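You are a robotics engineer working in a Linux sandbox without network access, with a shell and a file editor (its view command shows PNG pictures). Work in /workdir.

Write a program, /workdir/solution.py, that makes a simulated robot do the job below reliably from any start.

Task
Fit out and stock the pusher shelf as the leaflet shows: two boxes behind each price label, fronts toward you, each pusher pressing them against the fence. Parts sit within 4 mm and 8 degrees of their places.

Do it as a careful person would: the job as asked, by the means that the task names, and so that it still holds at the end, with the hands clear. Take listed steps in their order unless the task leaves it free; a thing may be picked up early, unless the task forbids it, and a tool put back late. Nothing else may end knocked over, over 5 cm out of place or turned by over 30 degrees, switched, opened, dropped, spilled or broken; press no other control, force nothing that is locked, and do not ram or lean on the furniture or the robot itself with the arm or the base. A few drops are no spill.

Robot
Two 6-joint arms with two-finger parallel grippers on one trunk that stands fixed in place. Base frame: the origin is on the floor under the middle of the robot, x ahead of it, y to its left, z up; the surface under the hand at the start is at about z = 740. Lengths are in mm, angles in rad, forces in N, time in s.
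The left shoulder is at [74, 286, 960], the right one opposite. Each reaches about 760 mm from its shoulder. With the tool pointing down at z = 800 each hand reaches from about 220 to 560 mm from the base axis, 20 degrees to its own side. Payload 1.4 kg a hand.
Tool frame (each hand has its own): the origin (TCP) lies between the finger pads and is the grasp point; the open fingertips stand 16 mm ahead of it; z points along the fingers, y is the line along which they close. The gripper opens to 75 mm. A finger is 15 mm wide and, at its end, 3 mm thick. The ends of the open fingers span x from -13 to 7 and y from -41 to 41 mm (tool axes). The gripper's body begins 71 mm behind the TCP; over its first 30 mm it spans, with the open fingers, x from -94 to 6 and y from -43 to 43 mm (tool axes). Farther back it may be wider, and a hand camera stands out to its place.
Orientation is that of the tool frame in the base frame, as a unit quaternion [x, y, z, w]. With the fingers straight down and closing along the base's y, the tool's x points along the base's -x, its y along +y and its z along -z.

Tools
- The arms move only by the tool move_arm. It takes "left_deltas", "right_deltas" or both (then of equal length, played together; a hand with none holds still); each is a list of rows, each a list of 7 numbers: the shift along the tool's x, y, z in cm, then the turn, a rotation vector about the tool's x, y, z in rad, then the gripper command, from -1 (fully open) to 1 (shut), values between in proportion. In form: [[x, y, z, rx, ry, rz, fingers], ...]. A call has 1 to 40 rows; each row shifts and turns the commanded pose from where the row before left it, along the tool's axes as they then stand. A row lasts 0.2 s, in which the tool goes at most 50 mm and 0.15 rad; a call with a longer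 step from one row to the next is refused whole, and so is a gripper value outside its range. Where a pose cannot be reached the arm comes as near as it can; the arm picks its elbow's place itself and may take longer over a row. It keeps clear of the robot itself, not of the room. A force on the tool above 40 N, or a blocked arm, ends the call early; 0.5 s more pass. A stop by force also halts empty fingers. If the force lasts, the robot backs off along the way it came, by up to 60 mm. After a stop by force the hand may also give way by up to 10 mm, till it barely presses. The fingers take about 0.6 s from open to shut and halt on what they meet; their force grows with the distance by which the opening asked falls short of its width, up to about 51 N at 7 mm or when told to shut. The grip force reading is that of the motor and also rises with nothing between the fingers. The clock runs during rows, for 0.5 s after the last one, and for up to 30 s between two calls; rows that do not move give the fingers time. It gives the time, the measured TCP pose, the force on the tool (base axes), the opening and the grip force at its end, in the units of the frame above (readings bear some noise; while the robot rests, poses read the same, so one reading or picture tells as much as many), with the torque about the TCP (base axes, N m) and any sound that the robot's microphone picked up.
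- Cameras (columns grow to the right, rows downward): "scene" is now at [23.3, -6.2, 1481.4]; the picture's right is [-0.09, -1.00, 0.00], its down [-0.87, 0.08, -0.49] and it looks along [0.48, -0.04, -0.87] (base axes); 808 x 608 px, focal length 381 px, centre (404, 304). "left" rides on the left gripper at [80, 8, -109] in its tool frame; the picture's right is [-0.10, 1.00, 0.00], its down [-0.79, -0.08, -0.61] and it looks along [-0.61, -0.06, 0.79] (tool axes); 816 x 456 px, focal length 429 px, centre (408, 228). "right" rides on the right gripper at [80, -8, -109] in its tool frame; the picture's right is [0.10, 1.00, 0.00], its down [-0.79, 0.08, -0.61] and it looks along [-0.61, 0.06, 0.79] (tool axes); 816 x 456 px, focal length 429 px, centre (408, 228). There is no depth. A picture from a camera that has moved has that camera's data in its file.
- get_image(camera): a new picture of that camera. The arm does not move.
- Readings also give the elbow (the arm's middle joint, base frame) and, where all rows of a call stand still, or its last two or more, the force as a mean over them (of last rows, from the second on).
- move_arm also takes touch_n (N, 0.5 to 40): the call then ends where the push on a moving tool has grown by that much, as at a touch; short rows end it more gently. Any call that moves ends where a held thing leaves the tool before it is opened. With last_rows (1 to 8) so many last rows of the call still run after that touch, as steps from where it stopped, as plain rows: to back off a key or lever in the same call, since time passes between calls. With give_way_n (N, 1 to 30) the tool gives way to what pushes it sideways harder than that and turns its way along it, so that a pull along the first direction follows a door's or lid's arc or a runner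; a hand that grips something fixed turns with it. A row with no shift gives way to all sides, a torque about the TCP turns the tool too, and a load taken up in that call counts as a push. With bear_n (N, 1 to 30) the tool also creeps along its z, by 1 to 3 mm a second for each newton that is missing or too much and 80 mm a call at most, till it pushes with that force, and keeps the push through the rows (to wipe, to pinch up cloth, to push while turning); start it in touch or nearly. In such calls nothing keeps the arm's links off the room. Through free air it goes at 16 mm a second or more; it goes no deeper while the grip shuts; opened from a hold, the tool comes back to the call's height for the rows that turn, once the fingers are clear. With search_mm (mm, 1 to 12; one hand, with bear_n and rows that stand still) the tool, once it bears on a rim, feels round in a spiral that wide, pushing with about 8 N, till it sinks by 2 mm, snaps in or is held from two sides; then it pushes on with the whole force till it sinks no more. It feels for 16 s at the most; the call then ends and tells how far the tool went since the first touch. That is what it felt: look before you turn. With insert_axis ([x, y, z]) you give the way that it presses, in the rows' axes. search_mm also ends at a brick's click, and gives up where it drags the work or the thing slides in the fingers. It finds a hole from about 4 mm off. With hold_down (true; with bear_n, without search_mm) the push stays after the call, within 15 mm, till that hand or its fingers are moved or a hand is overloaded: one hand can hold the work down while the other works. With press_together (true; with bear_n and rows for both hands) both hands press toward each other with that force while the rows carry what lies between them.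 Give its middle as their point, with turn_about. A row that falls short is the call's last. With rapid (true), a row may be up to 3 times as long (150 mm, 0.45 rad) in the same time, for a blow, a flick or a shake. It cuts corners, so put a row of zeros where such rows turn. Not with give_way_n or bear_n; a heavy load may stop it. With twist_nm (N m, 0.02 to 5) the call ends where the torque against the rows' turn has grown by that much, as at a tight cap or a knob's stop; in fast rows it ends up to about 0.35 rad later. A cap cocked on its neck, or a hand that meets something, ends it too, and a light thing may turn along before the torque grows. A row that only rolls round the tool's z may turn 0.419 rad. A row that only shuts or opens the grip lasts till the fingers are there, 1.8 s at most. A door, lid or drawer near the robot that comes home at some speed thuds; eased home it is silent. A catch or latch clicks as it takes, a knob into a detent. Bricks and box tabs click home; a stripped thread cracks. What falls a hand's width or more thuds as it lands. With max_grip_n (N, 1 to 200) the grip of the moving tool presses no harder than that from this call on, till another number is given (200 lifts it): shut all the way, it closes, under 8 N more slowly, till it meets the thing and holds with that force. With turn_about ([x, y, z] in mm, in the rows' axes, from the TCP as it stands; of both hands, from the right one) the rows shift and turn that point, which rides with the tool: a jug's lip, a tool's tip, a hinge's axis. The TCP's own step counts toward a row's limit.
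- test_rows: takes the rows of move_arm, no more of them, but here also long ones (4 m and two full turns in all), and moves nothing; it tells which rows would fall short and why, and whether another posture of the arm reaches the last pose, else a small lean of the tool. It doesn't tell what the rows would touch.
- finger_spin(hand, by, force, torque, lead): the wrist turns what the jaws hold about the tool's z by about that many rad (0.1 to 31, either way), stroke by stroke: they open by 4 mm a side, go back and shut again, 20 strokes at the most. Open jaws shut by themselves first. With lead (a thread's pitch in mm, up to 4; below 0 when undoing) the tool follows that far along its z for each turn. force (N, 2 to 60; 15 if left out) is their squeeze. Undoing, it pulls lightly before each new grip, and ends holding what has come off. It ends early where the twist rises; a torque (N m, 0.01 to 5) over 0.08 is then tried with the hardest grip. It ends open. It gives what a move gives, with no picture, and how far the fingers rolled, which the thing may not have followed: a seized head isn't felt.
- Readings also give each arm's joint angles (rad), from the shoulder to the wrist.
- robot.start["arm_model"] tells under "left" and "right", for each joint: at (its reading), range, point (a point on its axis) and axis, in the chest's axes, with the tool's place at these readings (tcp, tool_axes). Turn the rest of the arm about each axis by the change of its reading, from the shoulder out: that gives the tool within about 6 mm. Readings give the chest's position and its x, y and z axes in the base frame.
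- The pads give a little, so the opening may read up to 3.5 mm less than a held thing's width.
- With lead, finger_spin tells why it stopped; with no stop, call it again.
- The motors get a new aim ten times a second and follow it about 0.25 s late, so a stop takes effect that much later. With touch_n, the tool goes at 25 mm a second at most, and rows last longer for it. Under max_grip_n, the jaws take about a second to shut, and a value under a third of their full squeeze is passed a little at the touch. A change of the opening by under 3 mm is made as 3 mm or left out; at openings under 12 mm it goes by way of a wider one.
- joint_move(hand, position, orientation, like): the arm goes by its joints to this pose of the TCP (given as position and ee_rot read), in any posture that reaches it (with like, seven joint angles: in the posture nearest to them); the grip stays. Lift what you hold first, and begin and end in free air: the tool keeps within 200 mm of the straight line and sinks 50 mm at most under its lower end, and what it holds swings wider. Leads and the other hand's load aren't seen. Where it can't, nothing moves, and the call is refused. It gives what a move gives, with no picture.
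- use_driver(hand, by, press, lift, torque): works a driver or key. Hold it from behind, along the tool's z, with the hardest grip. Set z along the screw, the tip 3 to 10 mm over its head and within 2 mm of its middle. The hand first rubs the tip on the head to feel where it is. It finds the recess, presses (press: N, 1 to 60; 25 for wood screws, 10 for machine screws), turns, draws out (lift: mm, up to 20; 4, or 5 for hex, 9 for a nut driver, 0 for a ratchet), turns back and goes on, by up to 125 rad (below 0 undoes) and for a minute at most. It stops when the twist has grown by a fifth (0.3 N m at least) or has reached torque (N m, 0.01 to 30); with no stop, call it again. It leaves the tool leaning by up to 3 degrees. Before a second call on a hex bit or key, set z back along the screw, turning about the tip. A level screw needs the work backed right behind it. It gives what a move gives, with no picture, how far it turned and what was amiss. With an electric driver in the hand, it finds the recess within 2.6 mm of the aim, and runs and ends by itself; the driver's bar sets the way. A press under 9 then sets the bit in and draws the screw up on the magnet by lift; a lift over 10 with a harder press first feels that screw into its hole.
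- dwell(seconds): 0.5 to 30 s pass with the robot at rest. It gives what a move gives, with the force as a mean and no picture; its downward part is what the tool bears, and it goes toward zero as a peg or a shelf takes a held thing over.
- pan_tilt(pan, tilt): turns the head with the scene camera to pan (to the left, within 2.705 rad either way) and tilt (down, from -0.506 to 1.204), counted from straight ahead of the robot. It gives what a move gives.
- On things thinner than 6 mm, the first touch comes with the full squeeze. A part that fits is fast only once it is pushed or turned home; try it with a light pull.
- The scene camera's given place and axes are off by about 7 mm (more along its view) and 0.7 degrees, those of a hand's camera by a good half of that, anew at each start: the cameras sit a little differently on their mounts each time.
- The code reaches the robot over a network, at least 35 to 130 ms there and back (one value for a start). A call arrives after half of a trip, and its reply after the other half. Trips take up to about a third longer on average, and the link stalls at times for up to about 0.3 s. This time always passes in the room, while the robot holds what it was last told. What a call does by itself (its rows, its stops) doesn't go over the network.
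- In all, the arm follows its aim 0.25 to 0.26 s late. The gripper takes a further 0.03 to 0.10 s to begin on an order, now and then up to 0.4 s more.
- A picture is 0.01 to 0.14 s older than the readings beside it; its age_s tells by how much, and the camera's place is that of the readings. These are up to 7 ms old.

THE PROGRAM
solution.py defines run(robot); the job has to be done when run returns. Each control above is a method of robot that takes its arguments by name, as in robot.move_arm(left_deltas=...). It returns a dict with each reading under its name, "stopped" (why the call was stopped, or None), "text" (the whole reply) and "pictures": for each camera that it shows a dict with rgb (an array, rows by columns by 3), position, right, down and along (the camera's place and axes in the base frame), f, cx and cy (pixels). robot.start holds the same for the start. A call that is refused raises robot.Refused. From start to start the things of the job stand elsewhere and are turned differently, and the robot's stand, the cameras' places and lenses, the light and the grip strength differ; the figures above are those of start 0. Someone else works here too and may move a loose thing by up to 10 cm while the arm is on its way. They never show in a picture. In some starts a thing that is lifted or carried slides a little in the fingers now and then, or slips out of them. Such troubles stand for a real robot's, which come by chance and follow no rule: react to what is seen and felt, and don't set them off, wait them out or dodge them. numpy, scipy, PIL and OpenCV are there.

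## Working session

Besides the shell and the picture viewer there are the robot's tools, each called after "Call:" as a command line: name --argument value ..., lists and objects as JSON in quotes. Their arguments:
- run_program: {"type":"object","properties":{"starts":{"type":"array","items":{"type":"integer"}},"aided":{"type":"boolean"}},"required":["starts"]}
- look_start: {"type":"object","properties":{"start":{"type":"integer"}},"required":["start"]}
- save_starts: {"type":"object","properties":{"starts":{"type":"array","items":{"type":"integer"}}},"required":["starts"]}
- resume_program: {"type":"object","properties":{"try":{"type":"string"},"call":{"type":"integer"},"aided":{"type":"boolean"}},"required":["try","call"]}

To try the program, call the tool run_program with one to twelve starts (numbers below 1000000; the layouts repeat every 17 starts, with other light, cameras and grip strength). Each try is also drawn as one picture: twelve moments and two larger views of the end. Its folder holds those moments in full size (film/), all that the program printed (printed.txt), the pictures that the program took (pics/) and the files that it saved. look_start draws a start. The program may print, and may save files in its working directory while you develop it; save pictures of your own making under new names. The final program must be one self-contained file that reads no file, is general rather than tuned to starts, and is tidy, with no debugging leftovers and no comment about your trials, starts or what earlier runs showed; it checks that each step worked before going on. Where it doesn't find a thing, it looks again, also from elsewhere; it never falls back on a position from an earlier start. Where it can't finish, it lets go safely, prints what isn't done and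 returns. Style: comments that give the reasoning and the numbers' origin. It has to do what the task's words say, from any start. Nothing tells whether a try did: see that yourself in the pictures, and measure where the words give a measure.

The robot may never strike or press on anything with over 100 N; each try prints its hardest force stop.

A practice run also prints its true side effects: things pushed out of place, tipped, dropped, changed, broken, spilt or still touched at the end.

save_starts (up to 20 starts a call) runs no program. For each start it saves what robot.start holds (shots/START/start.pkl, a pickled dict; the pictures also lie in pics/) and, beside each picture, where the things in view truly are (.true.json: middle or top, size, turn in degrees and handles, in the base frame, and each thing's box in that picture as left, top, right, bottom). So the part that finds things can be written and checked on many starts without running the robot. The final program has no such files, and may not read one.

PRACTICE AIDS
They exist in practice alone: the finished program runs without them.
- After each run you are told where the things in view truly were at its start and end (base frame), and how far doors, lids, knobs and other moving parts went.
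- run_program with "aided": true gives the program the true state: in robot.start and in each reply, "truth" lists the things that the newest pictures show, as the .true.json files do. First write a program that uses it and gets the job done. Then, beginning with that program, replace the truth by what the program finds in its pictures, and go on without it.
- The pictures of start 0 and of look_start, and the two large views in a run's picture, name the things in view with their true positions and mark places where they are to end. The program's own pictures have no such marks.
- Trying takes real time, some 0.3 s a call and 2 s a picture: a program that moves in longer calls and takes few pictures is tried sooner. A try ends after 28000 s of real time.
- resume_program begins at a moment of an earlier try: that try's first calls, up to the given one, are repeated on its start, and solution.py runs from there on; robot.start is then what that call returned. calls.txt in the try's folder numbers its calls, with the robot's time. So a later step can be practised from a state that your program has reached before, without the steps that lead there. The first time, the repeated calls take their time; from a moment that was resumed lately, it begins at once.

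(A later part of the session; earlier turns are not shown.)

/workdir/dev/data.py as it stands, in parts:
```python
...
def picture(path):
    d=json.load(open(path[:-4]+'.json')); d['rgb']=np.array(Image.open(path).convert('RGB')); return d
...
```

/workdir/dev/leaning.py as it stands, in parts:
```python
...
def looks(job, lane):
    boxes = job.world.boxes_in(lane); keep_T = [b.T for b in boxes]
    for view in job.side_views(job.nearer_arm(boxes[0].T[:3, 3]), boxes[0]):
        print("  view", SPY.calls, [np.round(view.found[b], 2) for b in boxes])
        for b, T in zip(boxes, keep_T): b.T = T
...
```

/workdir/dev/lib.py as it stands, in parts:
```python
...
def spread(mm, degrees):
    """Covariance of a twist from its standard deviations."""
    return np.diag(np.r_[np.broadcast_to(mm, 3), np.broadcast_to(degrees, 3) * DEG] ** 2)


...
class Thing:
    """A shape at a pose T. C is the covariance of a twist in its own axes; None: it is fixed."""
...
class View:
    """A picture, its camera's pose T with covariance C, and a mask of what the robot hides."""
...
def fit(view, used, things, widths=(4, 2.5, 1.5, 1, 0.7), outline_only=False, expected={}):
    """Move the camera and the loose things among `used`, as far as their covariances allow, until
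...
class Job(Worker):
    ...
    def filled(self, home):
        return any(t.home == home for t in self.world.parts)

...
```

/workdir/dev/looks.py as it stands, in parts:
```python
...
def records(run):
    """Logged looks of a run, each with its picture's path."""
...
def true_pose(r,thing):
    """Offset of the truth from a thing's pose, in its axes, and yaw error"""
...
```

```bash
cd /workdir; ls dev; ls runs/*/looks.pkl | tail -40; grep -h "NOT THERE" runs/*/log.txt | awk '{print $5}' | sort | uniq -c; sed -n 1,60p src/b_shapes.py | sed -n 40,60p; sed -n 60,125p src/b_shapes.py; sed -n 150,185p src/b_shapes.py
```

```text
afterslip.py
aided.py
ba.py
ba1.py
ba2.py
ba3.py
ba4.py
ba5.py
ba6.py
bak.sh
base0.py
base1.py
build.sh
closed.py
collect.py
data.py
dbg.py
drop.py
dropfence.py
e1.py
e2.py
e3.py
e4.py
e5.py
ed.py
facedata.py
faces.pkl
faces.py
facetest.py
falseflat.py
far.py
feet.py
feet2.py
fencefind.py
findtest.py
flip.py
gives.py
gives2.py
goals.py
groove.py
groove2.py
groove3.py
heldtest.py
hovermiss.py
inhand0.py
ins.py
kin.py
knock.py
knockover.py
layouts.py
leaning.py
lib.py
lint.py
lock.py
lockmargin.py
log.py
lone.py
looks.py
lying.py
margin.py
mont.py
pecks.py
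pics.sh
pinch.py
placefence.py
plan.py
plansim.py
ps.sh
range.sh
relcfg.py
relneg.py
relprobe.py
relprobe2.py
relprobe3.py
reltest.py
seat0.py
seated4.py
shove2.py
shove3.py
shoves.py
sidetest.py
slants.py
slides.sh
stance.py
stance2.py
stance3.py
stance4.py
untilback.py
untilfence.py
vis0.py
zoom.py
runs/053_start181/looks.pkl
runs/055_start214/looks.pkl
runs/056_start214/looks.pkl
runs/057_start214/looks.pkl
runs/058_start0/looks.pkl
runs/058_start13/looks.pkl
runs/058_start2/looks.pkl
runs/058_start6/looks.pkl
runs/058_start7/looks.pkl
runs/058_start9/looks.pkl
runs/059_start0/looks.pkl
runs/059_start14/looks.pkl
runs/059_start2/looks.pkl
runs/059_start6/looks.pkl
runs/059_start7/looks.pkl
runs/059_start9/looks.pkl
runs/060_start1/looks.pkl
runs/060_start13/looks.pkl
runs/060_start153/looks.pkl
runs/065_start223/looks.pkl
runs/066_start172/looks.pkl
runs/067_start172/looks.pkl
runs/068_start172/looks.pkl
runs/069_start172/looks.pkl
runs/070_start172/looks.pkl
runs/071_start172/looks.pkl
runs/072_start172/looks.pkl
runs/074_start238/looks.pkl
runs/075_start238/looks.pkl
runs/076_start238/looks.pkl
runs/077_start249/looks.pkl
runs/078_start240/looks.pkl
runs/079_start0/looks.pkl
runs/079_start14/looks.pkl
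runs/079_start2/looks.pkl
runs/079_start4/looks.pkl
runs/080_start0/looks.pkl
runs/080_start14/looks.pkl
runs/080_start2/looks.pkl
runs/080_start4/looks.pkl
      9 fallen
     12 fence
      1 plaster
      7 rose
      2 strip
    121 tea
        near = np.nonzero(np.minimum(a, b).max(1) < np.maximum(a, b).min(1))[0]
        if len(near):
            slope = rays[near] @ self.planes[:, :3].T + 1e-12
            reach = -(self.planes[:, :3] @ origin + self.planes[:, 3]) / slope
            inward = np.where(slope < 0, reach, -np.inf)
            enter = np.maximum.reduceat(inward, self.first, 1)
            leave = np.minimum.reduceat(np.where(slope > 0, reach, np.inf), self.first, 1)
            enter[(enter > leave) | (enter < 0)] = np.inf
            depth[near] = enter.min(1)
            face[near] = np.where(self.owner == enter.argmin(1)[:, None], inward, -np.inf).argmax(1)
        return depth, face


# The kit's measures come from fitting these shapes to close pictures from all sides.
# Shelf axes: x away from the robot, y to the left, the origin on the table.
FLOOR, DECK = 10.0, 22.0                        # heights of the slots' floor and of the lanes
POCKET_X, POCKET_YS = 74, (163, 37, -89, -163)
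FENCE_X, RIB_X = -19.2, -41.15
FENCE_FACE = FENCE_X + 1.8                      # where the boxes' fronts end up
LANES = {"rose": 100, "tea": -26, "plaster": -126}   # as the price labels read from the left
PUSHER_X, PUSHER_LOCK = -7.65, 134.5            # its plate at rest, and its way to the lock
PUSHER_X, PUSHER_LOCK = -7.65, 134.5            # its plate at rest, and its way to the lock


def shelf_shape():
    wide, high = (-179.2, 179.2), (FLOOR, DECK)
    solids = [block((-48, 166.7), wide, (0, FLOOR)),
              block((RIB_X - 1, RIB_X + 1), (-160, 160), (FLOOR, 26.8))]
    solids += [block(x, wide, high) for x in ((-31.2, -26.4), (-12, -9.1), (156.7, 166.7))]
    solids += [block((-26.4, -12), (170.6 * s, 179.2 * s), high) for s in (-1, 1)]
    rims = [wide[1]] + [y + 9.4 * s for y in POCKET_YS for s in (1, -1)] + [wide[0]]
    solids += [block((-9.1, 156.7), rims[k:k + 2], high) for k in range(0, 10, 2)]
    tracks = [block((-7, 153.7), (y - 5.9, y + 5.9), (DECK - 1, DECK + 0.05)) for y in LANES.values()]
    return Shape(solids + tracks, [0] * len(solids) + [1] * 3)


def pusher_shape():
    angles = (np.arange(8) + 0.5) * np.pi / 4
    spring = across(np.c_[15.45 + 12.1 * np.cos(angles), 39.5 + 12.1 * np.sin(angles)], (-10, 10))
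    return Shape([block((-2.35, 2.35), (-21.4, 21.4), (23, 93.7)),
                  block((2.35, 31.35), (-15.9, 15.9), (23, 26.8)), spring], [0, 0, 1])


def slab(length, thickness, z):
    return block((-length / 2, length / 2), (-thickness / 2, thickness / 2), z)


# Loose things stand on z = 0 with their length along x; a printed front faces their -y.
SHAPES = {
    "shelf": shelf_shape(),
    "pusher": pusher_shape(),
    "leaflet": Shape([np.array([(x, y + back, z) for x in (-211, 211) for back in (0, 1)
                                for y, z in ((-84.4, 1), (66, 263))], float)]),
    "divider": Shape([slab(163, 16, (0, 12)),
                      across([(-80, 12), (80, 12), (80, 50), (66, 66), (-66, 66), (-80, 50)],
                             (-1.45, 1.45))]),
    "fence": Shape([slab(340, 12, (0, 12)), slab(340, 3.6, (12, 46))]),
    "strip": Shape([slab(328, 10.8, (0, 30))]),
    "rose": Shape([slab(118, 42, (0, 82))]),
    "tea": Shape([slab(118, 42, (0, 82))]),
    "plaster": Shape([slab(66, 40, (0, 90))]),
    # What has fallen flat lies with its foot toward its -y.
    "fallen strip": Shape([slab(328, 30, (0, 10.8))]),
    "fallen rose": Shape([slab(118, 82, (0, 42))]),
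    "fallen tea": Shape([slab(118, 82, (0, 42))]),
    "fallen plaster": Shape([slab(66, 90, (0, 40))]),
}
# The fence lies on its foot's shoulder and its top edge, 7 degrees past the level.
SHAPES["fallen fence"] = Shape([put(shift(z=6.7) @ turn(0, -97 * DEG) @ shift(z=-6), solid)
                                for solid in SHAPES["fence"].solids])
# Its poses on the shelf's front: level, with the plate on the rib and the foot on the wall behind it;
# and tipped off from there, with the top edge on the table and the shoulder on the rib.
LEVEL = standing(-27, 0, np.pi / 2, 21.9) @ turn(0, 7 * DEG)
HOOKED = standing(-34.1, 0, np.pi / 2, 29.2) @ turn(0, -47 * DEG)
# Tipped the other way it leans on the pushers, with its foot anywhere between its slot and the rib.
LEANING = [shift(-11.8, 0, 65) @ turn(1, lean * DEG) @ standing(0, 0, np.pi / 2, -46) for lean in (14, 32)]

# How things go in: the height of the rim above their seat, the height below which an end is surely
# in (the soft arm's readings sink up to 6 mm into what they press on), 1 if the ends go inside the
# rim and -1 if over it, and the pitch (degrees) that keeps one end above the rim as the other enters.
SEATS = {"divider": (12, 6.5, 1, 5.5), "fence": (12, 6.5, 1, 2.8), "strip": (17, 7.5, -1, 3.2),
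         "rose": (54, 48.5, 1, 8), "tea": (54, 48.5, 1, 8), "plaster": (54, 48.5, 1, 13)}

# Sections of a finger from the tip up: z, x range, y range outward from the pad's tip.
FINGER = [(14.8, (-5.6, 6.5), (0, 2.8)), (-12.1, (-29.3, 6.6), (0.8, 7.5)),
          (-48, (-52, 6.8), (1.9, 22.3)), (-63, (-92, 6.8), (2.3, 22.5))]

        block((-78, -10), (-34, 34), (-170, -101)), block((-10, 75), (-14, 14), (-128, -112)),
        block((68, 108), (-24, 24), (-140, -98))]


class Thing:
    """A shape at a pose T. C is the covariance of a twist in its own axes; None: it is fixed."""

    def __init__(self, kind, T, C=None, shape=None):
        self.kind, self.T, self.C, self.shape = kind, T, C, shape or SHAPES[kind]
        self.item = kind.removeprefix("fallen ")                # what it is, however it lies
        self.home = None                        # the step that has put it in its place
        self.inspected = False                  # whether a hand's camera has confirmed place and front

    def become(self, kind, T):
        self.kind, self.shape, self.T = kind, SHAPES[kind], T

    @property
    def on_shelf(self):
        return self.T[2, 3] > TABLE + FLOOR / 2
```

```bash
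cd /workdir; grep -n "^def \|^class \|    def " src/c*.py; grep -n "def locate" -A32 src/c*.py; grep -n "def fit" -A70 src/c*.py
```

```text
5:def sample(image, uv):
13:class View:
16:    def __init__(self, picture):
26:    def halved(self):
33:    def pixels(self, points):
37:    def rays(self, uv):
40:    def on_level(self, uv, z):
44:    def shows(self, uv):
49:    def cover(self, solids, margin=0):
62:    def cast(self, uv, things):
74:    def edges(self, thing, things, gap=6):
101:    def steps(self, uv, n, reach):
116:    def edge_field(self, blur):
126:def doubled(n):
130:def fit(view, used, things, widths=(4, 2.5, 1.5, 1, 0.7), outline_only=False, expected={}):
179:def aim_camera(view, used, things, reach, rolls, tries=5):
210:def locate(view, thing, things, mm, degrees, tries=3):
239:class Likeness:
247:    def __init__(self, view, seat, shape, grip, opening):
259:    def fields_of(self, view):
263:    def seen(self, field, slides, count=None):
268:    def polish(self, fields, slide):
280:    def follow(self, view):
210:def locate(view, thing, things, mm, degrees, tries=3):
211-    """Find a thing near its pose, within so many mm and degrees on the level: score a grid of
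212-    poses, and fit the best few. The camera stays. Returns the match and the number of points."""
213-    T0, camera = thing.T, (view.T, view.C)
214-    _, X, _, n, _ = view.edges(thing, things, 8)
215-    if len(X) < 8:
216-        return 0.0, 0
217-    pixel = np.median(put(inv(view.T) @ T0, X)[:, 2]) / view.f
218-    step = max(2 * pixel, mm / 9)
219-    shifts = np.arange(-mm, mm + 0.1, step)
220-    angles = np.linspace(-degrees, degrees, 2 * int(degrees * DEG * thing.shape.high[0] / step) + 3) * DEG
221-    grid = np.meshgrid(shifts, shifts, angles, indexing="ij")
222-    poses = pose(T0[:3, 3]) @ standing(*grid, 0) @ pose(R=T0[:3, :3])
223-    uv = view.pixels(put_all(poses, X))
224-    u, v = np.moveaxis(uv.round().astype(int).clip(0, view.size - 1), -1, 0)
225-    score = (view.edge_field(0.6 * step / pixel)[v, u] * doubled(n)).sum(-1).mean(-1)
226-    score -= 0.02 * (grid[0] ** 2 + grid[1] ** 2) / mm ** 2
227-    peaks = np.flatnonzero(score == maximum_filter(score, 3))
228-    results = []
229-    for k in peaks[np.argsort(-score.flat[peaks])[:tries]]:
230-        thing.T, thing.C = poses.reshape(-1, 4, 4)[k], spread((mm / 2, mm / 2, 0), (0, 0, degrees / 2))
231-        view.T, view.C = camera
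232-        match, counts = fit(view, [thing], things, (2.5, 1.5, 1, 0.7), expected={thing: T0})
233-        results.append((match[0] * min(1, counts[0] * 6 / (len(X) * 8)), counts[0], thing.T))
234-    view.T, view.C = camera
235-    match, count, thing.T = max(results, key=lambda r: r[0])
236-    return match, count
237-
238-
239-class Likeness:
240-    """How a thing looks in the fingers as it is taken, to follow it if it slides. It is seen almost
241-    edge on and printed lines run close to its edges, which would mislead a fit of its shape.
242-    All poses are in the tool's axes."""
130:def fit(view, used, things, widths=(4, 2.5, 1.5, 1, 0.7), outline_only=False, expected={}):
131-    """Move the camera and the loose things among `used`, as far as their covariances allow, until
132-    their edges lie on the picture's. Each round looks for steps within a narrower width (pixels).
133-    Updates poses and covariances; returns for each thing how well its edges match (0 to 1) and
134-    how many points of them show. `expected` holds poses to stay near, if not those to start from."""
135-    free = [view] + [t for t in used if t.C is not None]
136-    starts, size = [expected.get(b, b.T) for b in free], 6 * len(free)
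137-    prior = np.zeros((size, size))
138-    for k, b in enumerate(free):
139-        prior[6 * k:6 * k + 6, 6 * k:6 * k + 6] = np.linalg.inv(b.C + spread(1e-3, 1e-4))
140-    for width in widths:
141-        parts = []
142-        for k, thing in enumerate(used):
143-            edge, X, uv, n, outline = view.edges(thing, things)
144-            if outline_only:
145-                edge, X, uv, n = edge[outline], X[outline], uv[outline], n[outline]
146-            M = inv(view.T) @ thing.T
147-            P = put(M, X)
148-            slope = view.f / P[:, 2:] * np.c_[n, -(n * P[:, :2]).sum(1) / P[:, 2]]
149-            J = np.zeros((len(X), size))
150-            J[:, :6] = -np.c_[slope, np.cross(P, slope)]
151-            if thing.C is not None:
152-                at, own = 6 * free.index(thing), slope @ M[:3, :3]
153-                J[:, at:at + 6] = np.c_[own, np.cross(X, own)]
154-            # Points on one edge share their errors, so a long edge counts less than its points.
155-            trust = 1 / (2 + np.bincount(edge)[edge] / 10)
156-            parts.append((J, uv, n, trust, 2 * k + thing.shape.lengthwise[edge]))
157-        J, uv, n, trust, group = (np.concatenate(column) for column in zip(*parts))
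158-        offset, strength = view.steps(uv, n, int(2 * width + 2))
159-        moved = np.concatenate([untwist(inv(T) @ b.T) for T, b in zip(starts, free)])
160-        x, each = np.zeros(size), np.arange(len(J))
161-        for _ in range(5):
162-            match = strength * np.exp(-0.5 * ((offset - (J @ x)[:, None]) / width) ** 2)
163-            best = match.argmax(1)
164-            weighted = J.T * (match[each, best] * trust / width ** 2)
165-            H = weighted @ J + prior
166-            x = np.linalg.solve(H, weighted @ offset[each, best] - prior @ moved)
167-        for k, b in enumerate(free):
168-            b.T = b.T @ twist(x[6 * k:6 * k + 6])
169-    C = np.linalg.inv(H)
170-    for k, b in enumerate(free):
171-        b.C = C[6 * k:6 * k + 6, 6 * k:6 * k + 6]
172-    # A thing that lies off along its length still matches on its long edges, so they and the
173-    # others are rated apart. A group of very few points takes the rating of all.
174-    sums, counts = (np.bincount(group, w, 2 * len(used)).reshape(-1, 2) for w in (match[each, best], None))
175-    mean = sums.sum(1) / np.maximum(counts.sum(1), 1)
176-    return np.sqrt(((sums + 3 * mean[:, None]) / (counts + 3)).prod(1)), counts.sum(1)
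177-
178-
179-def aim_camera(view, used, things, reach, rolls, tries=5):
180-    """Fit a camera whose pose is too uncertain for `fit` alone: slide the expected edges over the
181-    picture by up to `reach` pixels at several rolls, and refine the best few places."""
182-    found = [view.edges(t, things, 12) for t in used]
183-    X = np.vstack([put(t.T, f[1]) for t, f in zip(used, found)])
184-    direction = doubled(np.vstack([f[3] for f in found]))
185-    if len(X) < 10:
186-        return 0.0
187-    T0, C0, pad = view.T, view.C, reach + 80
188-    field = np.pad(view.edge_field(2.5), ((pad, pad), (pad, pad), (0, 0)))
189-    depth, places = np.median(put(inv(T0), X)[:, 2]), []
190-    for roll in rolls:
191-        view.T = T0 @ turn(2, roll * DEG)
192-        at = view.pixels(X).round().astype(int).clip(-70, view.size + 70) + pad
193-        score = sum(field[v - reach:v + reach + 1:3, u - reach:u + reach + 1:3] @ d
194-                    for (u, v), d in zip(at, direction)).astype(np.float32)
195-        for j, i in np.argwhere(score == cv2.dilate(score, np.ones((3, 3)))):
196-            du, dv = (3 * i - reach) / view.f, (3 * j - reach) / view.f
197-            # The camera is off both in place and in direction; let each explain a part.
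198-            step = np.r_[-0.3 * depth * du, -0.3 * depth * dv, 0, 0.65 * dv, -0.65 * du, 0]
199-            places.append((score[j, i], view.T @ twist(step)))
200-    results = []
```

```bash
cd /workdir; cat dev/looks.py; cat dev/sidetest.py | head -40; cat dev/build.sh; cat runs/081_start261/calls.txt | sed -n 60,135p | cut -c1-100
```

```text
exec(open('/workdir/dev/data.py').read())
def records(run):
    """Logged looks of a run, each with its picture's path."""
    pics=sorted(glob.glob(run+'/pics/*.png'),key=lambda p:int(p.split('/')[-1].split('_')[0]))[3:]; out=[]
    with open(run+'/looks.pkl','rb') as f:
        while True:
            try: r=pickle.load(f)
            except Exception: break
            r['path']=pics[r['pic']-1]; r['bias_path']=pics[r['bias_pic']-1]; r['run']=run; out.append(r)
    return out
def restore(r,after=False):
    n=int(r['run'].split('start')[1]); rep=Replay(n%17); rep.pic=picture(r['path'])
    arm=Arm(rep,r['arm']['name']); arm.__dict__.update(r['arm'])
    ts=[]
    for (kind,T,home,ins),A in zip(r['before'],r['after']):
        t=Thing(kind,A if after else T); t.home,t.inspected=home,ins; ts.append(t)
    w=World.__new__(World); w.shelf,w.leaflet=ts[:2]; w.pushers=dict(zip(LANES,ts[2:5])); w.parts=ts[5:]
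    arm.held=ts[r['held']] if r['held'] else None
    return rep,arm,w,(ts[r['wanted']] if r['wanted'] else None)
def true_pose(r,thing):
    """Offset of the truth from a thing's pose, in its axes, and yaw error"""
    c=[t for t in r['truth'] or [] if KINDS.get(t['name'])==thing.kind]
    if not c: return None
    T=r['frame']@thing.T; mid=put(T,(thing.shape.low+thing.shape.high)/2)
    t=min(c,key=lambda t:np.linalg.norm(np.array(t['centre'])-mid))
    yaw=t['yaw']+(90 if thing.kind=='divider' else 0)-yaw_of(T)/DEG
    return (np.array(t['centre'])-mid)@T[:3,:3],(yaw+90)%180-90,t['tilt']
exec(open('/workdir/dev/data.py').read())
rng=np.random.default_rng(0); R=[]
runs=[r for r in sorted(glob.glob('/workdir/runs/019*')+glob.glob('/workdir/runs/020*')) if len(surveys(r))>1][int(sys.argv[1])::2]
for run in runs:
    n=int(run.split('start')[1]); w,d=load_world(surveys(run)[1][1]); r,arms=load_arms(d,n)
    F=inv(d['frame']); parts=true_things(layout(n%17))
    for t in parts: t.T=F@t.T; t.inspected=True
    w.parts=parts; true={t:t.T for t in parts}
    for p in [p for p in sorted(glob.glob(run+'/pics/*.png'))[4:] if 'scene' not in p][:13]:
        a=arms['right' in p]; a.opening=75; a.load=0; r.pic=picture(p); v=a.look()
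        f=w.refine(v,[t for t in w.things if t is not w.leaflet])
        for t in parts: t.T=true[t]
        if f[w.shelf][0]<.4: continue
        finder=None
        for t in parts:
            eye=put(inv(t.T),v.T[:3,3]); s=abs(eye[1])/np.linalg.norm(eye)
            if s<.25 or v.shows(v.pixels(put(t.T,t.shape.corners))).mean()<.7 or np.linalg.norm(eye)>560: continue
            if t.kind in LANES and rng.random()<.6: continue
            t.T=true[t]@standing(rng.uniform(-22,22),rng.uniform(-8,8),rng.uniform(-4,4)*DEG,0); T0=t.T
            t0=time.time(); m,c=locate(v,t,w.things,25,6); e1=show(inv(true[t])@t.T); t1=time.time()
            finder=finder or Finder(v); t.T=T0
            rt,u=finder.search(t.kind,[k for k in w.things if k is not t],lambda p:np.linalg.norm(p[:,:2]-T0[:2,3],axis=1)<150)
            e2=show(inv(true[t])@u.T) if u else np.full(6,99.)
            t.T=true[t]; R.append((t.kind,m,abs(e1[:2]).max(),rt,abs(e2[:2]).max(),t1-t0,time.time()-t1))
            if R[-1][2]>4 or R[-1][4]>4: print(run[-12:],p[-14:],t.kind,f's{s:.2f} loc {m:.2f}',e1[[0,1,5]],f'find {rt:.2f}',e2[[0,1]])
for k in KIT:
    A=np.array([r[1:] for r in R if r[0]==k])
    if len(A): print(k,len(A),'loc bad',(A[:,1]>4).sum(),'m5%',np.percentile(A[A[:,1]<4,0],5).round(2),'find bad',(A[:,3]>4).sum(),'r5%',np.percentile(A[A[:,3]<4,2],5).round(2) if (A[:,3]<4).any() else 0,A[:,4:].mean(0))
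#!/bin/bash
# usage: build.sh [extra files]  -> solution.py ; always refreshes dev/lib.py
cd /workdir
cat src/[a-z]_*.py > dev/lib.py
if [ -n "$1" ]; then cat dev/lib.py dev/dbg.py "$@" > solution.py; else grep -v '^ *note(' dev/lib.py > solution.py; fi
python3 -m py_compile solution.py && rm -rf __pycache__
60 131.8 s move_arm
61 132.5 s move_arm
62 132.6 s get_image
63 135.2 s move_arm
64 135.9 s move_arm
65 136.0 s get_image
66 138.2 s move_arm
67 139.0 s move_arm
68 139.0 s get_image
69 142.9 s move_arm
70 143.6 s move_arm
71 143.7 s get_image
72 146.4 s move_arm
73 147.1 s move_arm
74 147.2 s get_image
75 150.8 s move_arm
76 151.6 s move_arm
77 151.6 s get_image
78 158.1 s move_arm
79 158.9 s move_arm
80 162.0 s move_arm
81 162.9 s move_arm
82 163.0 s get_image
83 166.5 s move_arm
84 167.3 s move_arm
85 167.3 s get_image
86 173.9 s move_arm
87 174.7 s move_arm
88 174.8 s get_image
89 176.5 s move_arm
90 177.2 s move_arm
91 177.3 s get_image
92 179.0 s move_arm
93 179.8 s move_arm
94 179.9 s get_image
95 181.8 s move_arm
96 184.5 s move_arm
97 185.2 s move_arm
98 188.9 s move_arm
99 189.7 s move_arm
100 190.5 s move_arm
101 190.5 s get_image
102 192.0 s move_arm
103 192.7 s move_arm
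104 192.8 s get_image
105 195.7 s move_arm
106 196.8 s move_arm
107 197.8 s move_arm
108 201.5 s move_arm
109 202.2 s move_arm
110 203.0 s move_arm
111 203.1 s get_image
112 213.4 s move_arm
113 214.1 s move_arm
114 214.3 s get_image
115 220.5 s move_arm
116 221.3 s move_arm
117 221.3 s get_image
118 228.9 s move_arm
119 229.7 s move_arm
120 229.7 s get_image
121 232.2 s move_arm
122 235.3 s move_arm
123 236.1 s move_arm
124 236.2 s get_image
125 239.0 s move_arm
126 239.7 s move_arm
127 240.5 s move_arm
128 240.6 s get_image
129 244.3 s move_arm
130 245.5 s move_arm
131 246.6 s move_arm
132 250.4 s move_arm
133 251.2 s move_arm
134 251.2 s get_image
135 263.0 s move_arm
```

```bash
cd /workdir; cat > /tmp/divm.py <<'E'
exec(open('/workdir/dev/looks.py').read())
R=[]
for run in sorted(glob.glob('/workdir/runs/*'))[::-1]:
    if not glob.glob(run+'/looks.pkl') or int(run.split('/')[-1][:3])<30: continue
    try: recs=records(run)
    except Exception as e: continue
    out=[]
    for r in recs:
        if r['reach']!=25 or not r['wanted'] or r['before'][r['wanted']][0]!='divider' or r['before'][r['wanted']][2] or r['before'][r['wanted']][3]: continue
        try:
            ts=[Thing(b[0],A) for b,A in zip(r['before'],r['after'])]
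            v=View(picture(r['path'])); v.T,v.C=r['T'],spread(0.3,0.05)
            t=ts[r['wanted']]; t.C=spread((2,2,0),(0,0,1))
            m,c=fit(v,[t],ts,(1,0.7)); tp=true_pose(r,t) if r['truth'] else None
            out.append((round(m[0],2),int(c[0]),round(float(np.abs(tp[0][:2]).max()),1) if tp else -1)); R.append(out[-1])
        except Exception as e: print(e)
    if out: print(run[-14:],out,flush=True)
    if len(R)>260: break
A=np.array(R); print(np.percentile(A[:,0],[0,1,5,10,50,90]))
E
(OMP_NUM_THREADS=1 python3 /tmp/divm.py > /tmp/divm.txt 2>&1 &)
cat > dev/untilcalls.py <<'E'

class Done(Exception): pass
_stages = Job.stages_left
def stages_left(self):
    if self.filled("divider 1") or SPY.calls > 130: raise Done
    return _stages(self)
Job.stages_left = stages_left
_run2 = run
def run(robot):
    with contextlib.suppress(Done): _run2(robot)
E
dev/build.sh dev/log.py dev/untilcalls.py
```

```text
(no output)
```

Call:
run_program --starts '[261]' --aided true

```text
start 261: the program ran to its end; ended at 286 s after 153 calls; force stops 0; side effects: none; picture: runs/082_start261/film.png
truly, at the start (base frame, mm): shelf divider middle [426.0, -339.0, 773.0], turned -88.0 degrees; shelf divider middle [415.0, -406.0, 773.0], turned -91.0 degrees; shelf divider middle [501.0, -449.0, 773.0], turned -89.0 degrees; shelf divider middle [408.0, -548.0, 773.0], turned -101.0 degrees; front fence middle [371.0, -85.0, 763.0], turned -95.0 degrees; rose soap box middle [356.0, 204.0, 781.0], turned -90.0 degrees; rose soap box middle [491.0, 166.0, 781.0], turned -94.0 degrees; tea soap box middle [428.0, 206.0, 781.0], turned -90.0 degrees; tea soap box middle [596.0, 205.0, 781.0], turned 68.0 degrees; plaster box middle [435.0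, 356.0, 785.0], turned -76.0 degrees; plaster box middle [621.0, 337.0, 785.0], turned -100.0 degrees; price strip middle [327.0, -62.0, 755.0], turned -90.0 degrees; right pusher middle [456.0, -226.0, 788.0], slid to -0.0 (shut 0.0, open 135.0); middle pusher middle [456.0, -126.0, 788.0], slid to -0.0 (shut 0.0, open 135.0); left pusher middle [456.0, 0.0, 788.0], slid to -0.0 (shut 0.0, open 135.0); leaflet middle [762.0, -232.0, 873.0], turned -104.0 degrees
truly, at the end (base frame, mm): shelf divider middle [426.0, -339.0, 773.0], turned -88.0 degrees; shelf divider middle [415.0, -406.0, 773.0], turned -91.0 degrees; shelf divider middle [501.0, -449.0, 773.0], turned -89.0 degrees; shelf divider middle [408.0, -548.0, 773.0], turned -101.0 degrees; front fence middle [371.0, -85.0, 763.0], turned -95.0 degrees; rose soap box middle [356.0, 204.0, 781.0], turned -90.0 degrees; rose soap box middle [491.0, 166.0, 781.0], turned -94.0 degrees; tea soap box middle [428.0, 206.0, 781.0], turned -90.0 degrees; tea soap box middle [596.0, 205.0, 781.0], turned 68.0 degrees; plaster box middle [435.0, 356.0, 785.0], turned -76.0 degrees; plaster box middle [621.0, 337.0, 785.0], turned -100.0 degrees; price strip middle [327.0, -62.0, 755.0], turned -90.0 degrees; left pusher middle [456.0, 0.0, 788.0], slid to -0.0 (shut 0.0, open 135.0); middle pusher middle [456.0, -126.0, 788.0], slid to -0.0 (shut 0.0, open 135.0); right pusher middle [456.0, -226.0, 788.0], slid to -0.0 (shut 0.0, open 135.0)
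truly, parts that move: right pusher slides from 0 (shut) to 135 (open) mm: -0 at the start, -0 to -0 on the way, -0 at the end; middle pusher slides from 0 (shut) to 135 (open) mm: -0 at the start, -0 to -0 on the way, -0 at the end; left pusher slides from 0 (shut) to 135 (open) mm: -0 at the start, -0 to -0 on the way, -0 at the end
divider 1: the divider is not where it was
divider 1: the divider is not where it was
divider 1: the fingers missed
real 192 cpu 101 calls 153
```

```bash
cd /workdir; cp bak/solution_r081.py solution.py; cat /tmp/divm.txt | cut -c1-200 | tail -50; sed -n '/survey/,$p' runs/082_start261/log.txt | cut -c1-230 | sed -n 14,80p
```

```text
uns/060_start1 [(np.float64(0.61), 218, 0.1), (np.float64(0.52), 280, 0.7), (np.float64(0.6), 276, 1.2), (np.float64(0.51), 269, 0.8)]
uns/059_start9 [(np.float64(0.53), 274, 0.5), (np.float64(0.46), 275, 0.6), (np.float64(0.51), 216, 0.1), (np.float64(0.43), 268, 0.9)]
uns/059_start7 [(np.float64(0.65), 292, 0.9), (np.float64(0.66), 219, 1.1), (np.float64(0.63), 283, 1.3), (np.float64(0.58), 218, 1.4)]
uns/059_start6 [(np.float64(0.55), 270, 1.8), (np.float64(0.52), 217, 2.2), (np.float64(0.54), 254, 2.0), (np.float64(0.57), 218, 3.7)]
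uns/059_start2 [(np.float64(0.56), 273, 0.8), (np.float64(0.5), 271, 1.9), (np.float64(0.54), 216, 1.4), (np.float64(0.59), 279, 0.1)]
ns/059_start14 [(np.float64(0.67), 195, 0.3), (np.float64(0.61), 277, 0.5), (np.float64(0.61), 220, 0.5), (np.float64(0.47), 271, 0.6)]
uns/059_start0 [(np.float64(0.51), 272, 2.2), (np.float64(0.6), 219, 1.1), (np.float64(0.59), 217, 1.5), (np.float64(0.57), 219, 0.7), (np.float64(0.51), 275, 1.8), (np.float64(0.58), 219, 2.5), (np.f
uns/058_start9 [(np.float64(0.52), 278, 0.5), (np.float64(0.43), 273, 0.7), (np.float64(0.5), 221, 0.3), (np.float64(0.45), 274, 0.8)]
uns/058_start7 [(np.float64(0.64), 287, 0.9), (np.float64(0.66), 219, 1.0), (np.float64(0.63), 282, 1.1), (np.float64(0.59), 216, 1.1)]
uns/058_start6 [(np.float64(0.54), 271, 1.9), (np.float64(0.52), 220, 2.0), (np.float64(0.55), 254, 1.7), (np.float64(0.57), 219, 3.3)]
uns/058_start2 [(np.float64(0.57), 274, 0.6), (np.float64(0.49), 266, 1.5), (np.float64(0.53), 216, 0.5), (np.float64(0.58), 284, 0.9)]
ns/058_start13 [(np.float64(0.64), 272, 0.4), (np.float64(0.66), 179, 0.8), (np.float64(0.62), 217, 0.5), (np.float64(0.66), 217, 0.2)]
uns/058_start0 [(np.float64(0.52), 271, 2.3), (np.float64(0.6), 219, 1.0), (np.float64(0.59), 215, 2.1), (np.float64(0.56), 218, 1.3), (np.float64(0.47), 278, 2.0), (np.float64(0.6), 218, 0.8), (np.fl
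s/046_start181 [(np.float64(0.61), 271, 1.7), (np.float64(0.64), 217, 0.4), (np.float64(0.52), 278, 0.5), (np.float64(0.45), 277, 0.4)]
s/046_start176 [(np.float64(0.64), 265, 1.0), (np.float64(0.59), 217, 1.2), (np.float64(0.57), 229, 0.7), (np.float64(0.62), 217, 2.1)]
s/046_start175 [(np.float64(0.63), 218, 0.3), (np.float64(0.66), 227, 0.3), (np.float64(0.65), 221, 0.5), (np.float64(0.54), 274, 1.2)]
s/046_start174 [(np.float64(0.54), 283, 0.8), (np.float64(0.6), 285, 1.7), (np.float64(0.61), 221, 1.9), (np.float64(0.62), 273, 1.4)]
s/046_start173 [(np.float64(0.5), 278, 0.5), (np.float64(0.51), 285, 1.1), (np.float64(0.56), 220, 1.6), (np.float64(0.55), 223, 1.3), (np.float64(0.54), 217, 2.1)]
s/046_start172 [(np.float64(0.67), 274, 1.0), (np.float64(0.62), 278, 0.8), (np.float64(0.67), 215, 0.8), (np.float64(0.69), 278, 0.9)]
s/046_start171 [(np.float64(0.54), 219, 0.3), (np.float64(0.5), 282, 0.7), (np.float64(0.51), 217, 1.0), (np.float64(0.42), 274, 0.7)]
s/046_start170 [(np.float64(0.54), 276, 0.2), (np.float64(0.69), 219, 0.8), (np.float64(0.64), 219, 1.9), (np.float64(0.63), 220, 1.8)]
s/046_start169 [(np.float64(0.58), 296, 0.7), (np.float64(0.65), 226, 0.8), (np.float64(0.62), 273, 1.3), (np.float64(0.56), 286, 0.2)]
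s/046_start168 [(np.float64(0.62), 284, 0.8), (np.float64(0.64), 285, 0.4), (np.float64(0.63), 289, 0.5), (np.float64(0.6), 223, 0.9)]
s/046_start167 [(np.float64(0.67), 195, 0.1), (np.float64(0.6), 275, 0.6), (np.float64(0.56), 217, 0.3), (np.float64(0.49), 270, 1.2)]
s/046_start166 [(np.float64(0.71), 224, 0.4), (np.float64(0.69), 188, 1.0), (np.float64(0.67), 223, 1.1), (np.float64(0.68), 225, 1.5)]
s/043_start141 [(np.float64(0.6), 219, 0.1), (np.float64(0.66), 180, 0.3), (np.float64(0.61), 217, 0.4), (np.float64(0.45), 280, 1.0)]
s/043_start137 [(np.float64(0.53), 212, 0.1), (np.float64(0.46), 266, 0.6), (np.float64(0.48), 271, 1.4), (np.float64(0.42), 263, 0.3)]
s/043_start135 [(np.float64(0.56), 288, 1.2), (np.float64(0.63), 208, 1.0), (np.float64(0.64), 269, 1.2), (np.float64(0.53), 276, 1.0), (np.float64(0.4), 173, 3.7), (np.float64(0.66), 177, 0.6)]
s/043_start130 [(np.float64(0.66), 276, 1.1), (np.float64(0.58), 283, 0.3), (np.float64(0.62), 223, 0.5), (np.float64(0.58), 215, 0.5)]
s/043_start129 [(np.float64(0.66), 273, 0.7), (np.float64(0.66), 217, 0.7), (np.float64(0.7), 215, 0.9), (np.float64(0.64), 219, 0.5)]
s/043_start126 [(np.float64(0.54), 275, 0.7), (np.float64(0.56), 219, 0.8), (np.float64(0.51), 283, 1.2), (np.float64(0.56), 218, 1.3)]
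s/042_start137 [(np.float64(0.54), 212, 0.1), (np.float64(0.46), 267, 0.7), (np.float64(0.49), 266, 1.3), (np.float64(0.43), 266, 0.4)]
s/042_start136 [(np.float64(0.53), 273, 0.2), (np.float64(0.73), 217, 0.7), (np.float64(0.7), 215, 1.4), (np.float64(0.67), 218, 0.7)]
s/042_start135 [(np.float64(0.57), 295, 0.3), (np.float64(0.63), 210, 0.8), (np.float64(0.62), 271, 0.5), (np.float64(0.54), 274, 0.5)]
s/042_start134 [(np.float64(0.65), 277, 0.7), (np.float64(0.64), 282, 0.6), (np.float64(0.64), 284, 0.4), (np.float64(0.66), 218, 0.9), (np.float64(0.5), 221, 0.5)]
s/042_start133 [(np.float64(0.56), 196, 0.4), (np.float64(0.5), 281, 0.4), (np.float64(0.49), 218, 0.6), (np.float64(0.38), 278, 1.1)]
s/042_start132 [(np.float64(0.7), 217, 0.5), (np.float64(0.69), 180, 0.9), (np.float64(0.63), 218, 0.5), (np.float64(0.67), 218, 0.7)]
s/042_start131 [(np.float64(0.58), 214, 0.6), (np.float64(0.51), 280, 0.2), (np.float64(0.49), 281, 0.2), (np.float64(0.61), 219, 1.2)]
s/042_start130 [(np.float64(0.66), 278, 0.8), (np.float64(0.66), 224, 0.3), (np.float64(0.54), 283, 0.5), (np.float64(0.48), 283, 0.8)]
s/042_start129 [(np.float64(0.67), 272, 0.6), (np.float64(0.66), 217, 0.9), (np.float64(0.71), 216, 1.0), (np.float64(0.64), 217, 1.2)]
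s/042_start128 [(np.float64(0.46), 271, 0.5), (np.float64(0.41), 271, 0.8), (np.float64(0.4), 215, 0.2), (np.float64(0.38), 265, 1.0), (np.float64(0.6), 207, 0.2)]
s/042_start127 [(np.float64(0.69), 217, 0.3), (np.float64(0.69), 219, 0.4), (np.float64(0.65), 222, 0.0), (np.float64(0.65), 217, 0.6), (np.float64(0.5), 272, 0.2)]
s/042_start126 [(np.float64(0.53), 296, 0.9), (np.float64(0.55), 218, 0.7), (np.float64(0.53), 281, 0.9), (np.float64(0.55), 216, 1.3)]
uns/041_start8 [(np.float64(0.7), 217, 0.3), (np.float64(0.68), 219, 0.6), (np.float64(0.64), 221, 0.3), (np.float64(0.64), 218, 0.5)]
uns/041_start4 [(np.float64(0.46), 275, 0.3), (np.float64(0.55), 282, 1.7), (np.float64(0.58), 217, 1.9), (np.float64(0.53), 275, 1.6)]
uns/041_start2 [(np.float64(0.57), 279, 0.8), (np.float64(0.49), 270, 1.4), (np.float64(0.53), 219, 1.2), (np.float64(0.6), 278, 0.3)]
ns/041_start14 [(np.float64(0.65), 204, 0.3), (np.float64(0.59), 272, 0.1), (np.float64(0.6), 223, 0.1), (np.float64(0.5), 276, 0.5)]
ns/041_start10 [(np.float64(0.57), 283, 0.6), (np.float64(0.61), 219, 0.5), (np.float64(0.64), 220, 0.5), (np.float64(0.56), 222, 0.5)]
uns/040_start9 [(np.float64(0.52), 275, 0.5), (np.float64(0.44), 277, 0.6), (np.float64(0.48), 218, 0.2), (np.float64(0.42), 277, 0.7)]
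[0.38 0.4  0.45 0.47 0.58 0.67]
[41 95]   look r sh0.56/1091 pu0.59/62 pu0.52/166 pu0.74/123 st0.64/47 te0.59/53 fe0.63/196 di0.17/37 corr [-0.2   1.67  0.58  0.22 -0.1   0.16]  w=75.0
[44 105]   look r sh0.62/885 pu0.63/99 pu0.52/112 fe0.56/135 di0.65/128 di0.66/27 corr [-0.42  2.   -0.09 -0.01 -0.56 -0.12]  w=75.0
[44 105]    rss 186
[47 112]    found divider 0.37 False
[47 112]   OFF strip None true-est [-49.8   1.6   0. ] dyaw 0.5 tilt 0 (est 0)
[47 112]   OFF rose None true-est [-47.8  -3.8   0. ] dyaw -0.0 tilt 0 (est 0)
[47 112]   OFF rose None true-est [-48.3   0.3   0. ] dyaw 0.9 tilt 0 (est 0)
[47 112]   OFF tea None true-est [-47.4   0.5   0. ] dyaw 0.1 tilt 0 (est 0)
[47 112]   OFF tea None true-est [-43.8 -18.4   0. ] dyaw 0.2 tilt 0 (est 0)
[47 112]   OFF plaster None true-est [-44.   10.3   0. ] dyaw -0.5 tilt 0 (est 0)
[47 112]   OFF plaster None true-est [-43.9 -10.5   0. ] dyaw -0.3 tilt 0 (est 0)
[47 112]   OFF fence None true-est [-50.3  -2.4   0. ] dyaw -0.1 tilt 0 (est 0)
[47 112]   OFF divider None true-est [10.7 16.1  0. ] dyaw -2.9 tilt 0 (est 0)
[47 112]   OFF divider None true-est [-9.6 50.3  0. ] dyaw 0.6 tilt 0 (est 0)
[47 112]   OFF divider None true-est [ -2.4 -49.8   0. ] dyaw 0.0 tilt 0 (est 0)
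[47 112]   OFF divider None true-est [107.3 366.8   0. ] dyaw 1.9 tilt 0 (est 0)
[47 112] survey: pushers [np.float64(0.0), np.float64(0.0), np.float64(0.0)] missing []
[50 126]   look l ro0.69/77 te0.74/74 te0.63/91 pl0.74/105 pl0.72/70 di0.12/26 corr [-0.52 -0.27 -1.49  0.11  0.22 -0.1 ] true-est [-46.5  10.1   0. ] dyaw 0.2 tilt 0 (est 0) w=75.0
[52 129]    RESTING 0.8
[54 129]   look l te0.68/87 pl0.76/106 corr [-0.13 -0.86 -0.89  0.03  0.01 -0.07] true-est [-48.8  -8.6   0. ] dyaw 0.5 tilt 0 (est 0) w=75.0
[57 133]   look l sh0.70/558 pu0.69/119 ro0.72/85 ro0.65/73 te0.68/117 te0.58/95 pl0.62/171 fe0.57/178 di0.19/92 corr [0.97 0.16 0.35 0.1  0.04 0.05] true-est [-48.9   0.3   0. ] dyaw 0.1 tilt 0 (est 0) w=75.0
[60 136]   look l sh0.73/485 pu0.67/96 ro0.78/65 ro0.30/175 te0.73/70 te0.67/38 pl0.83/27 pl0.74/36 fe0.59/177 di0.22/105 corr [ 0.48 -0.29  0.77 -0.01 -0.04  0.03] true-est [-50.4  -6.4   0. ] dyaw 0.1 tilt 0 (est 0) w=75.0
[63 139]   look l sh0.72/407 pu0.57/74 st0.73/107 ro0.70/58 ro0.58/162 te0.77/84 te0.74/45 pl0.74/69 pl0.69/64 fe0.59/209 di0.31/149 corr [ 0.23  0.5   0.2  -0.04  0.05  0.04] true-est [-49.4  -3.1   0. ] dyaw 0.4 tilt 0 (est 0) w
[66 143]   look l sh0.70/224 ro0.68/49 te0.55/133 pl0.64/122 di0.22/105 corr [-0.36  0.36 -0.97 -0.07 -0.09 -0.01] true-est [-44.9 -17.2   0. ] dyaw -0.5 tilt 0 (est 0) w=75.0
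[68 146]    RESTING 0.8
[70 146]   look l sh0.67/852 pu0.57/109 pu0.66/68 ro0.70/110 te0.72/108 te0.62/71 pl0.65/91 pl0.67/68 di0.25/126 corr [-0.2  -0.63  0.17  0.07 -0.02  0.02] true-est [-49.   -3.6   0. ] dyaw 0.1 tilt 0 (est 0) w=75.0
[73 152]   look l sh0.70/729 pu0.70/109 pu0.67/96 pu0.64/60 st0.70/81 ro0.85/61 ro0.39/77 te0.69/81 te0.64/23 fe0.60/137 di0.69/33 di0.38/154 corr [ 0.18  0.07  0.71  0.02 -0.01  0.05] true-est [ 92.5 349.6 -10. ] dyaw 3.9 tilt 0 
[78 162]   look r sh0.66/509 pu0.74/64 pu0.76/61 st0.78/252 ro0.42/121 te0.57/89 pl0.79/17 fe0.61/335 di0.61/170 di0.49/55 di0.08/52 corr [ 0.68 -0.15 -0.68 -0.05  0.23 -0.04] true-est [-50.3   0.1   0. ] dyaw 0.3 tilt 0 (est 0) w
[78 162]       rival strip [-129.4   37.7   -0.     0.    -0.   -90.3] 0.78 252
[78 162]       rival fallen strip [-123.4   34.2   -0.    -0.    -0.   -90.3] 0.37 245
[80 166]    RESTING 0.7
[82 167]   look r sh0.63/801 pu0.64/52 pu0.80/54 pu0.46/40 st0.77/181 ro0.55/112 ro0.61/32 te0.52/81 te0.60/76 pl0.50/17 fe0.57/423 di0.63/143 di0.18/57 di0.16/71 corr [-0.58  0.01 -0.24 -0.14 -0.1  -0.01] true-est [-50.1  -3.3   
[82 167]       rival fence [-85.9  14.8  -0.    0.   -0.  -94.8] 0.58 422
[82 167]       rival fallen fence [-87.7  13.3   0.    0.   -0.  -94.8] 0.26 285
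[82 167]       rival fallen fence [-85.6  14.7  -0.    0.    0.   85.2] 0.29 278
[82 167]       rival fence [-24.5  11.1  10.    0.    0.  -90. ] 0.41 243
[82 167]       rival fence [-30.9  -3.1  16.1   0.1  -2.  -92.2] 0.4 246
[82 167]       rival fence [-30.6 -10.3  15.6   0.1   2.  -88.1] 0.41 235
[82 167]       rival fence [-19.6  -9.   22.   -0.   -0.  -90.1] 0.43 278
[82 167]       rival fence [-25.5  -7.   21.   14.    0.   89.9] 0.43 281
[82 167]       rival fence [-37.7 -10.4  26.9  32.    0.1  89.8] 0.35 264
[82 167]       rival fallen fence [-35.7  -8.6  23.    7.    0.   89.9] 0.37 333
[82 167]       rival fallen fence [-33.3  -0.5  30.1 -47.   -0.   90. ] 0.31 264
[85 175]   look r di0.66/269 di0.69/158 di0.44/174 corr [ 0.58 -0.37 -0.41  0.05  0.23  0.04] true-est [12.7 15.6  0. ] dyaw -3.0 tilt 0 (est 0) w=75.0
[87 178]    RESTING 0.5
[89 179]   look r di0.67/123 di0.56/223 corr [-0.01  0.22 -0.22 -0.04  0.02  0.02] true-est [ -0.5 -50.8   0. ] dyaw -0.6 tilt 0 (est 0) w=75.0
[91 182]    RESTING 0.8
[93 182]   look r di0.61/226 corr [ 0.05 -0.16  0.17  0.04  0.01 -0.01] true-est [-11.1  50.4   0. ] dyaw -0.2 tilt 0 (est 0) w=75.0
[93 182] STEP divider 1
[93 182] leg left divider [530.5  63.  750.    0.   -0.  177.8] [  0.   0.  49. 180.  20.  -0.] 0 goal [530.5  68.6 750.   -0.    0.  179.7]
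[99 192]   look l sh0.65/481 ro0.77/24 te0.45/190 di0.25/123 corr [-0.28 -1.19 -0.61  0.11 -0.16 -0.08] true-est [ 92.5 349.6 -10. ] dyaw 3.9 tilt 0 (est 0) w=29.2
[102 197]   look l sh0.66/528 pu0.82/17 ro0.60/90 te0.40/135 di0.16/210 corr [-0.   -0.74  0.18  0.07 -0.04  0.03] true-est [ 92.5 349.6 -10. ] dyaw 3.9 tilt 0 (est 0) w=29.2
[105 203]    rss 338
[107 207]    RESTING 0.9
[109 208]   OFF divider None true-est [ 92.5 349.6 -10. ] dyaw 3.9 tilt 0 (est 0)
[109 208]   OFF strip None true-est [-50.3   1.    0. ] dyaw 0.3 tilt 0 (est 0)
[109 208]   OFF rose None true-est [-48.8  -3.1   0. ] dyaw -0.1 tilt 0 (est 0)
[109 208]   OFF rose None true-est [-47.7  -0.8   0. ] dyaw 0.5 tilt 0 (est 0)
[109 208]   OFF tea None true-est [-48.4   0.6   0. ] dyaw 0.2 tilt 0 (est 0)
[109 208]   OFF tea None true-est [46.  17.5  0. ] dyaw 0.2 tilt 0 (est 0)
[109 208]   OFF plaster None true-est [-46.3  11.6   0. ] dyaw -0.1 tilt 0 (est 0)
[109 208]   OFF plaster None true-est [-46.1 -10.1   0. ] dyaw 0.4 tilt 0 (est 0)
[109 208]   OFF fence None true-est [-50.2  -2.9   0. ] dyaw -0.2 tilt 0 (est 0)
[109 208]   OFF divider None true-est [12.4 16.1  0. ] dyaw -2.9 tilt 0 (est 0)
[109 208]   OFF divider None true-est [-10.6  50.1   0. ] dyaw -0.1 tilt 0 (est 0)
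[109 208]   OFF divider None true-est [ -0.7 -50.4   0. ] dyaw -0.6 tilt 0 (est 0)
[109 208] survey: pushers [np.float64(0.0), np.float64(0.0), np.float64(0.0)] missing []
```

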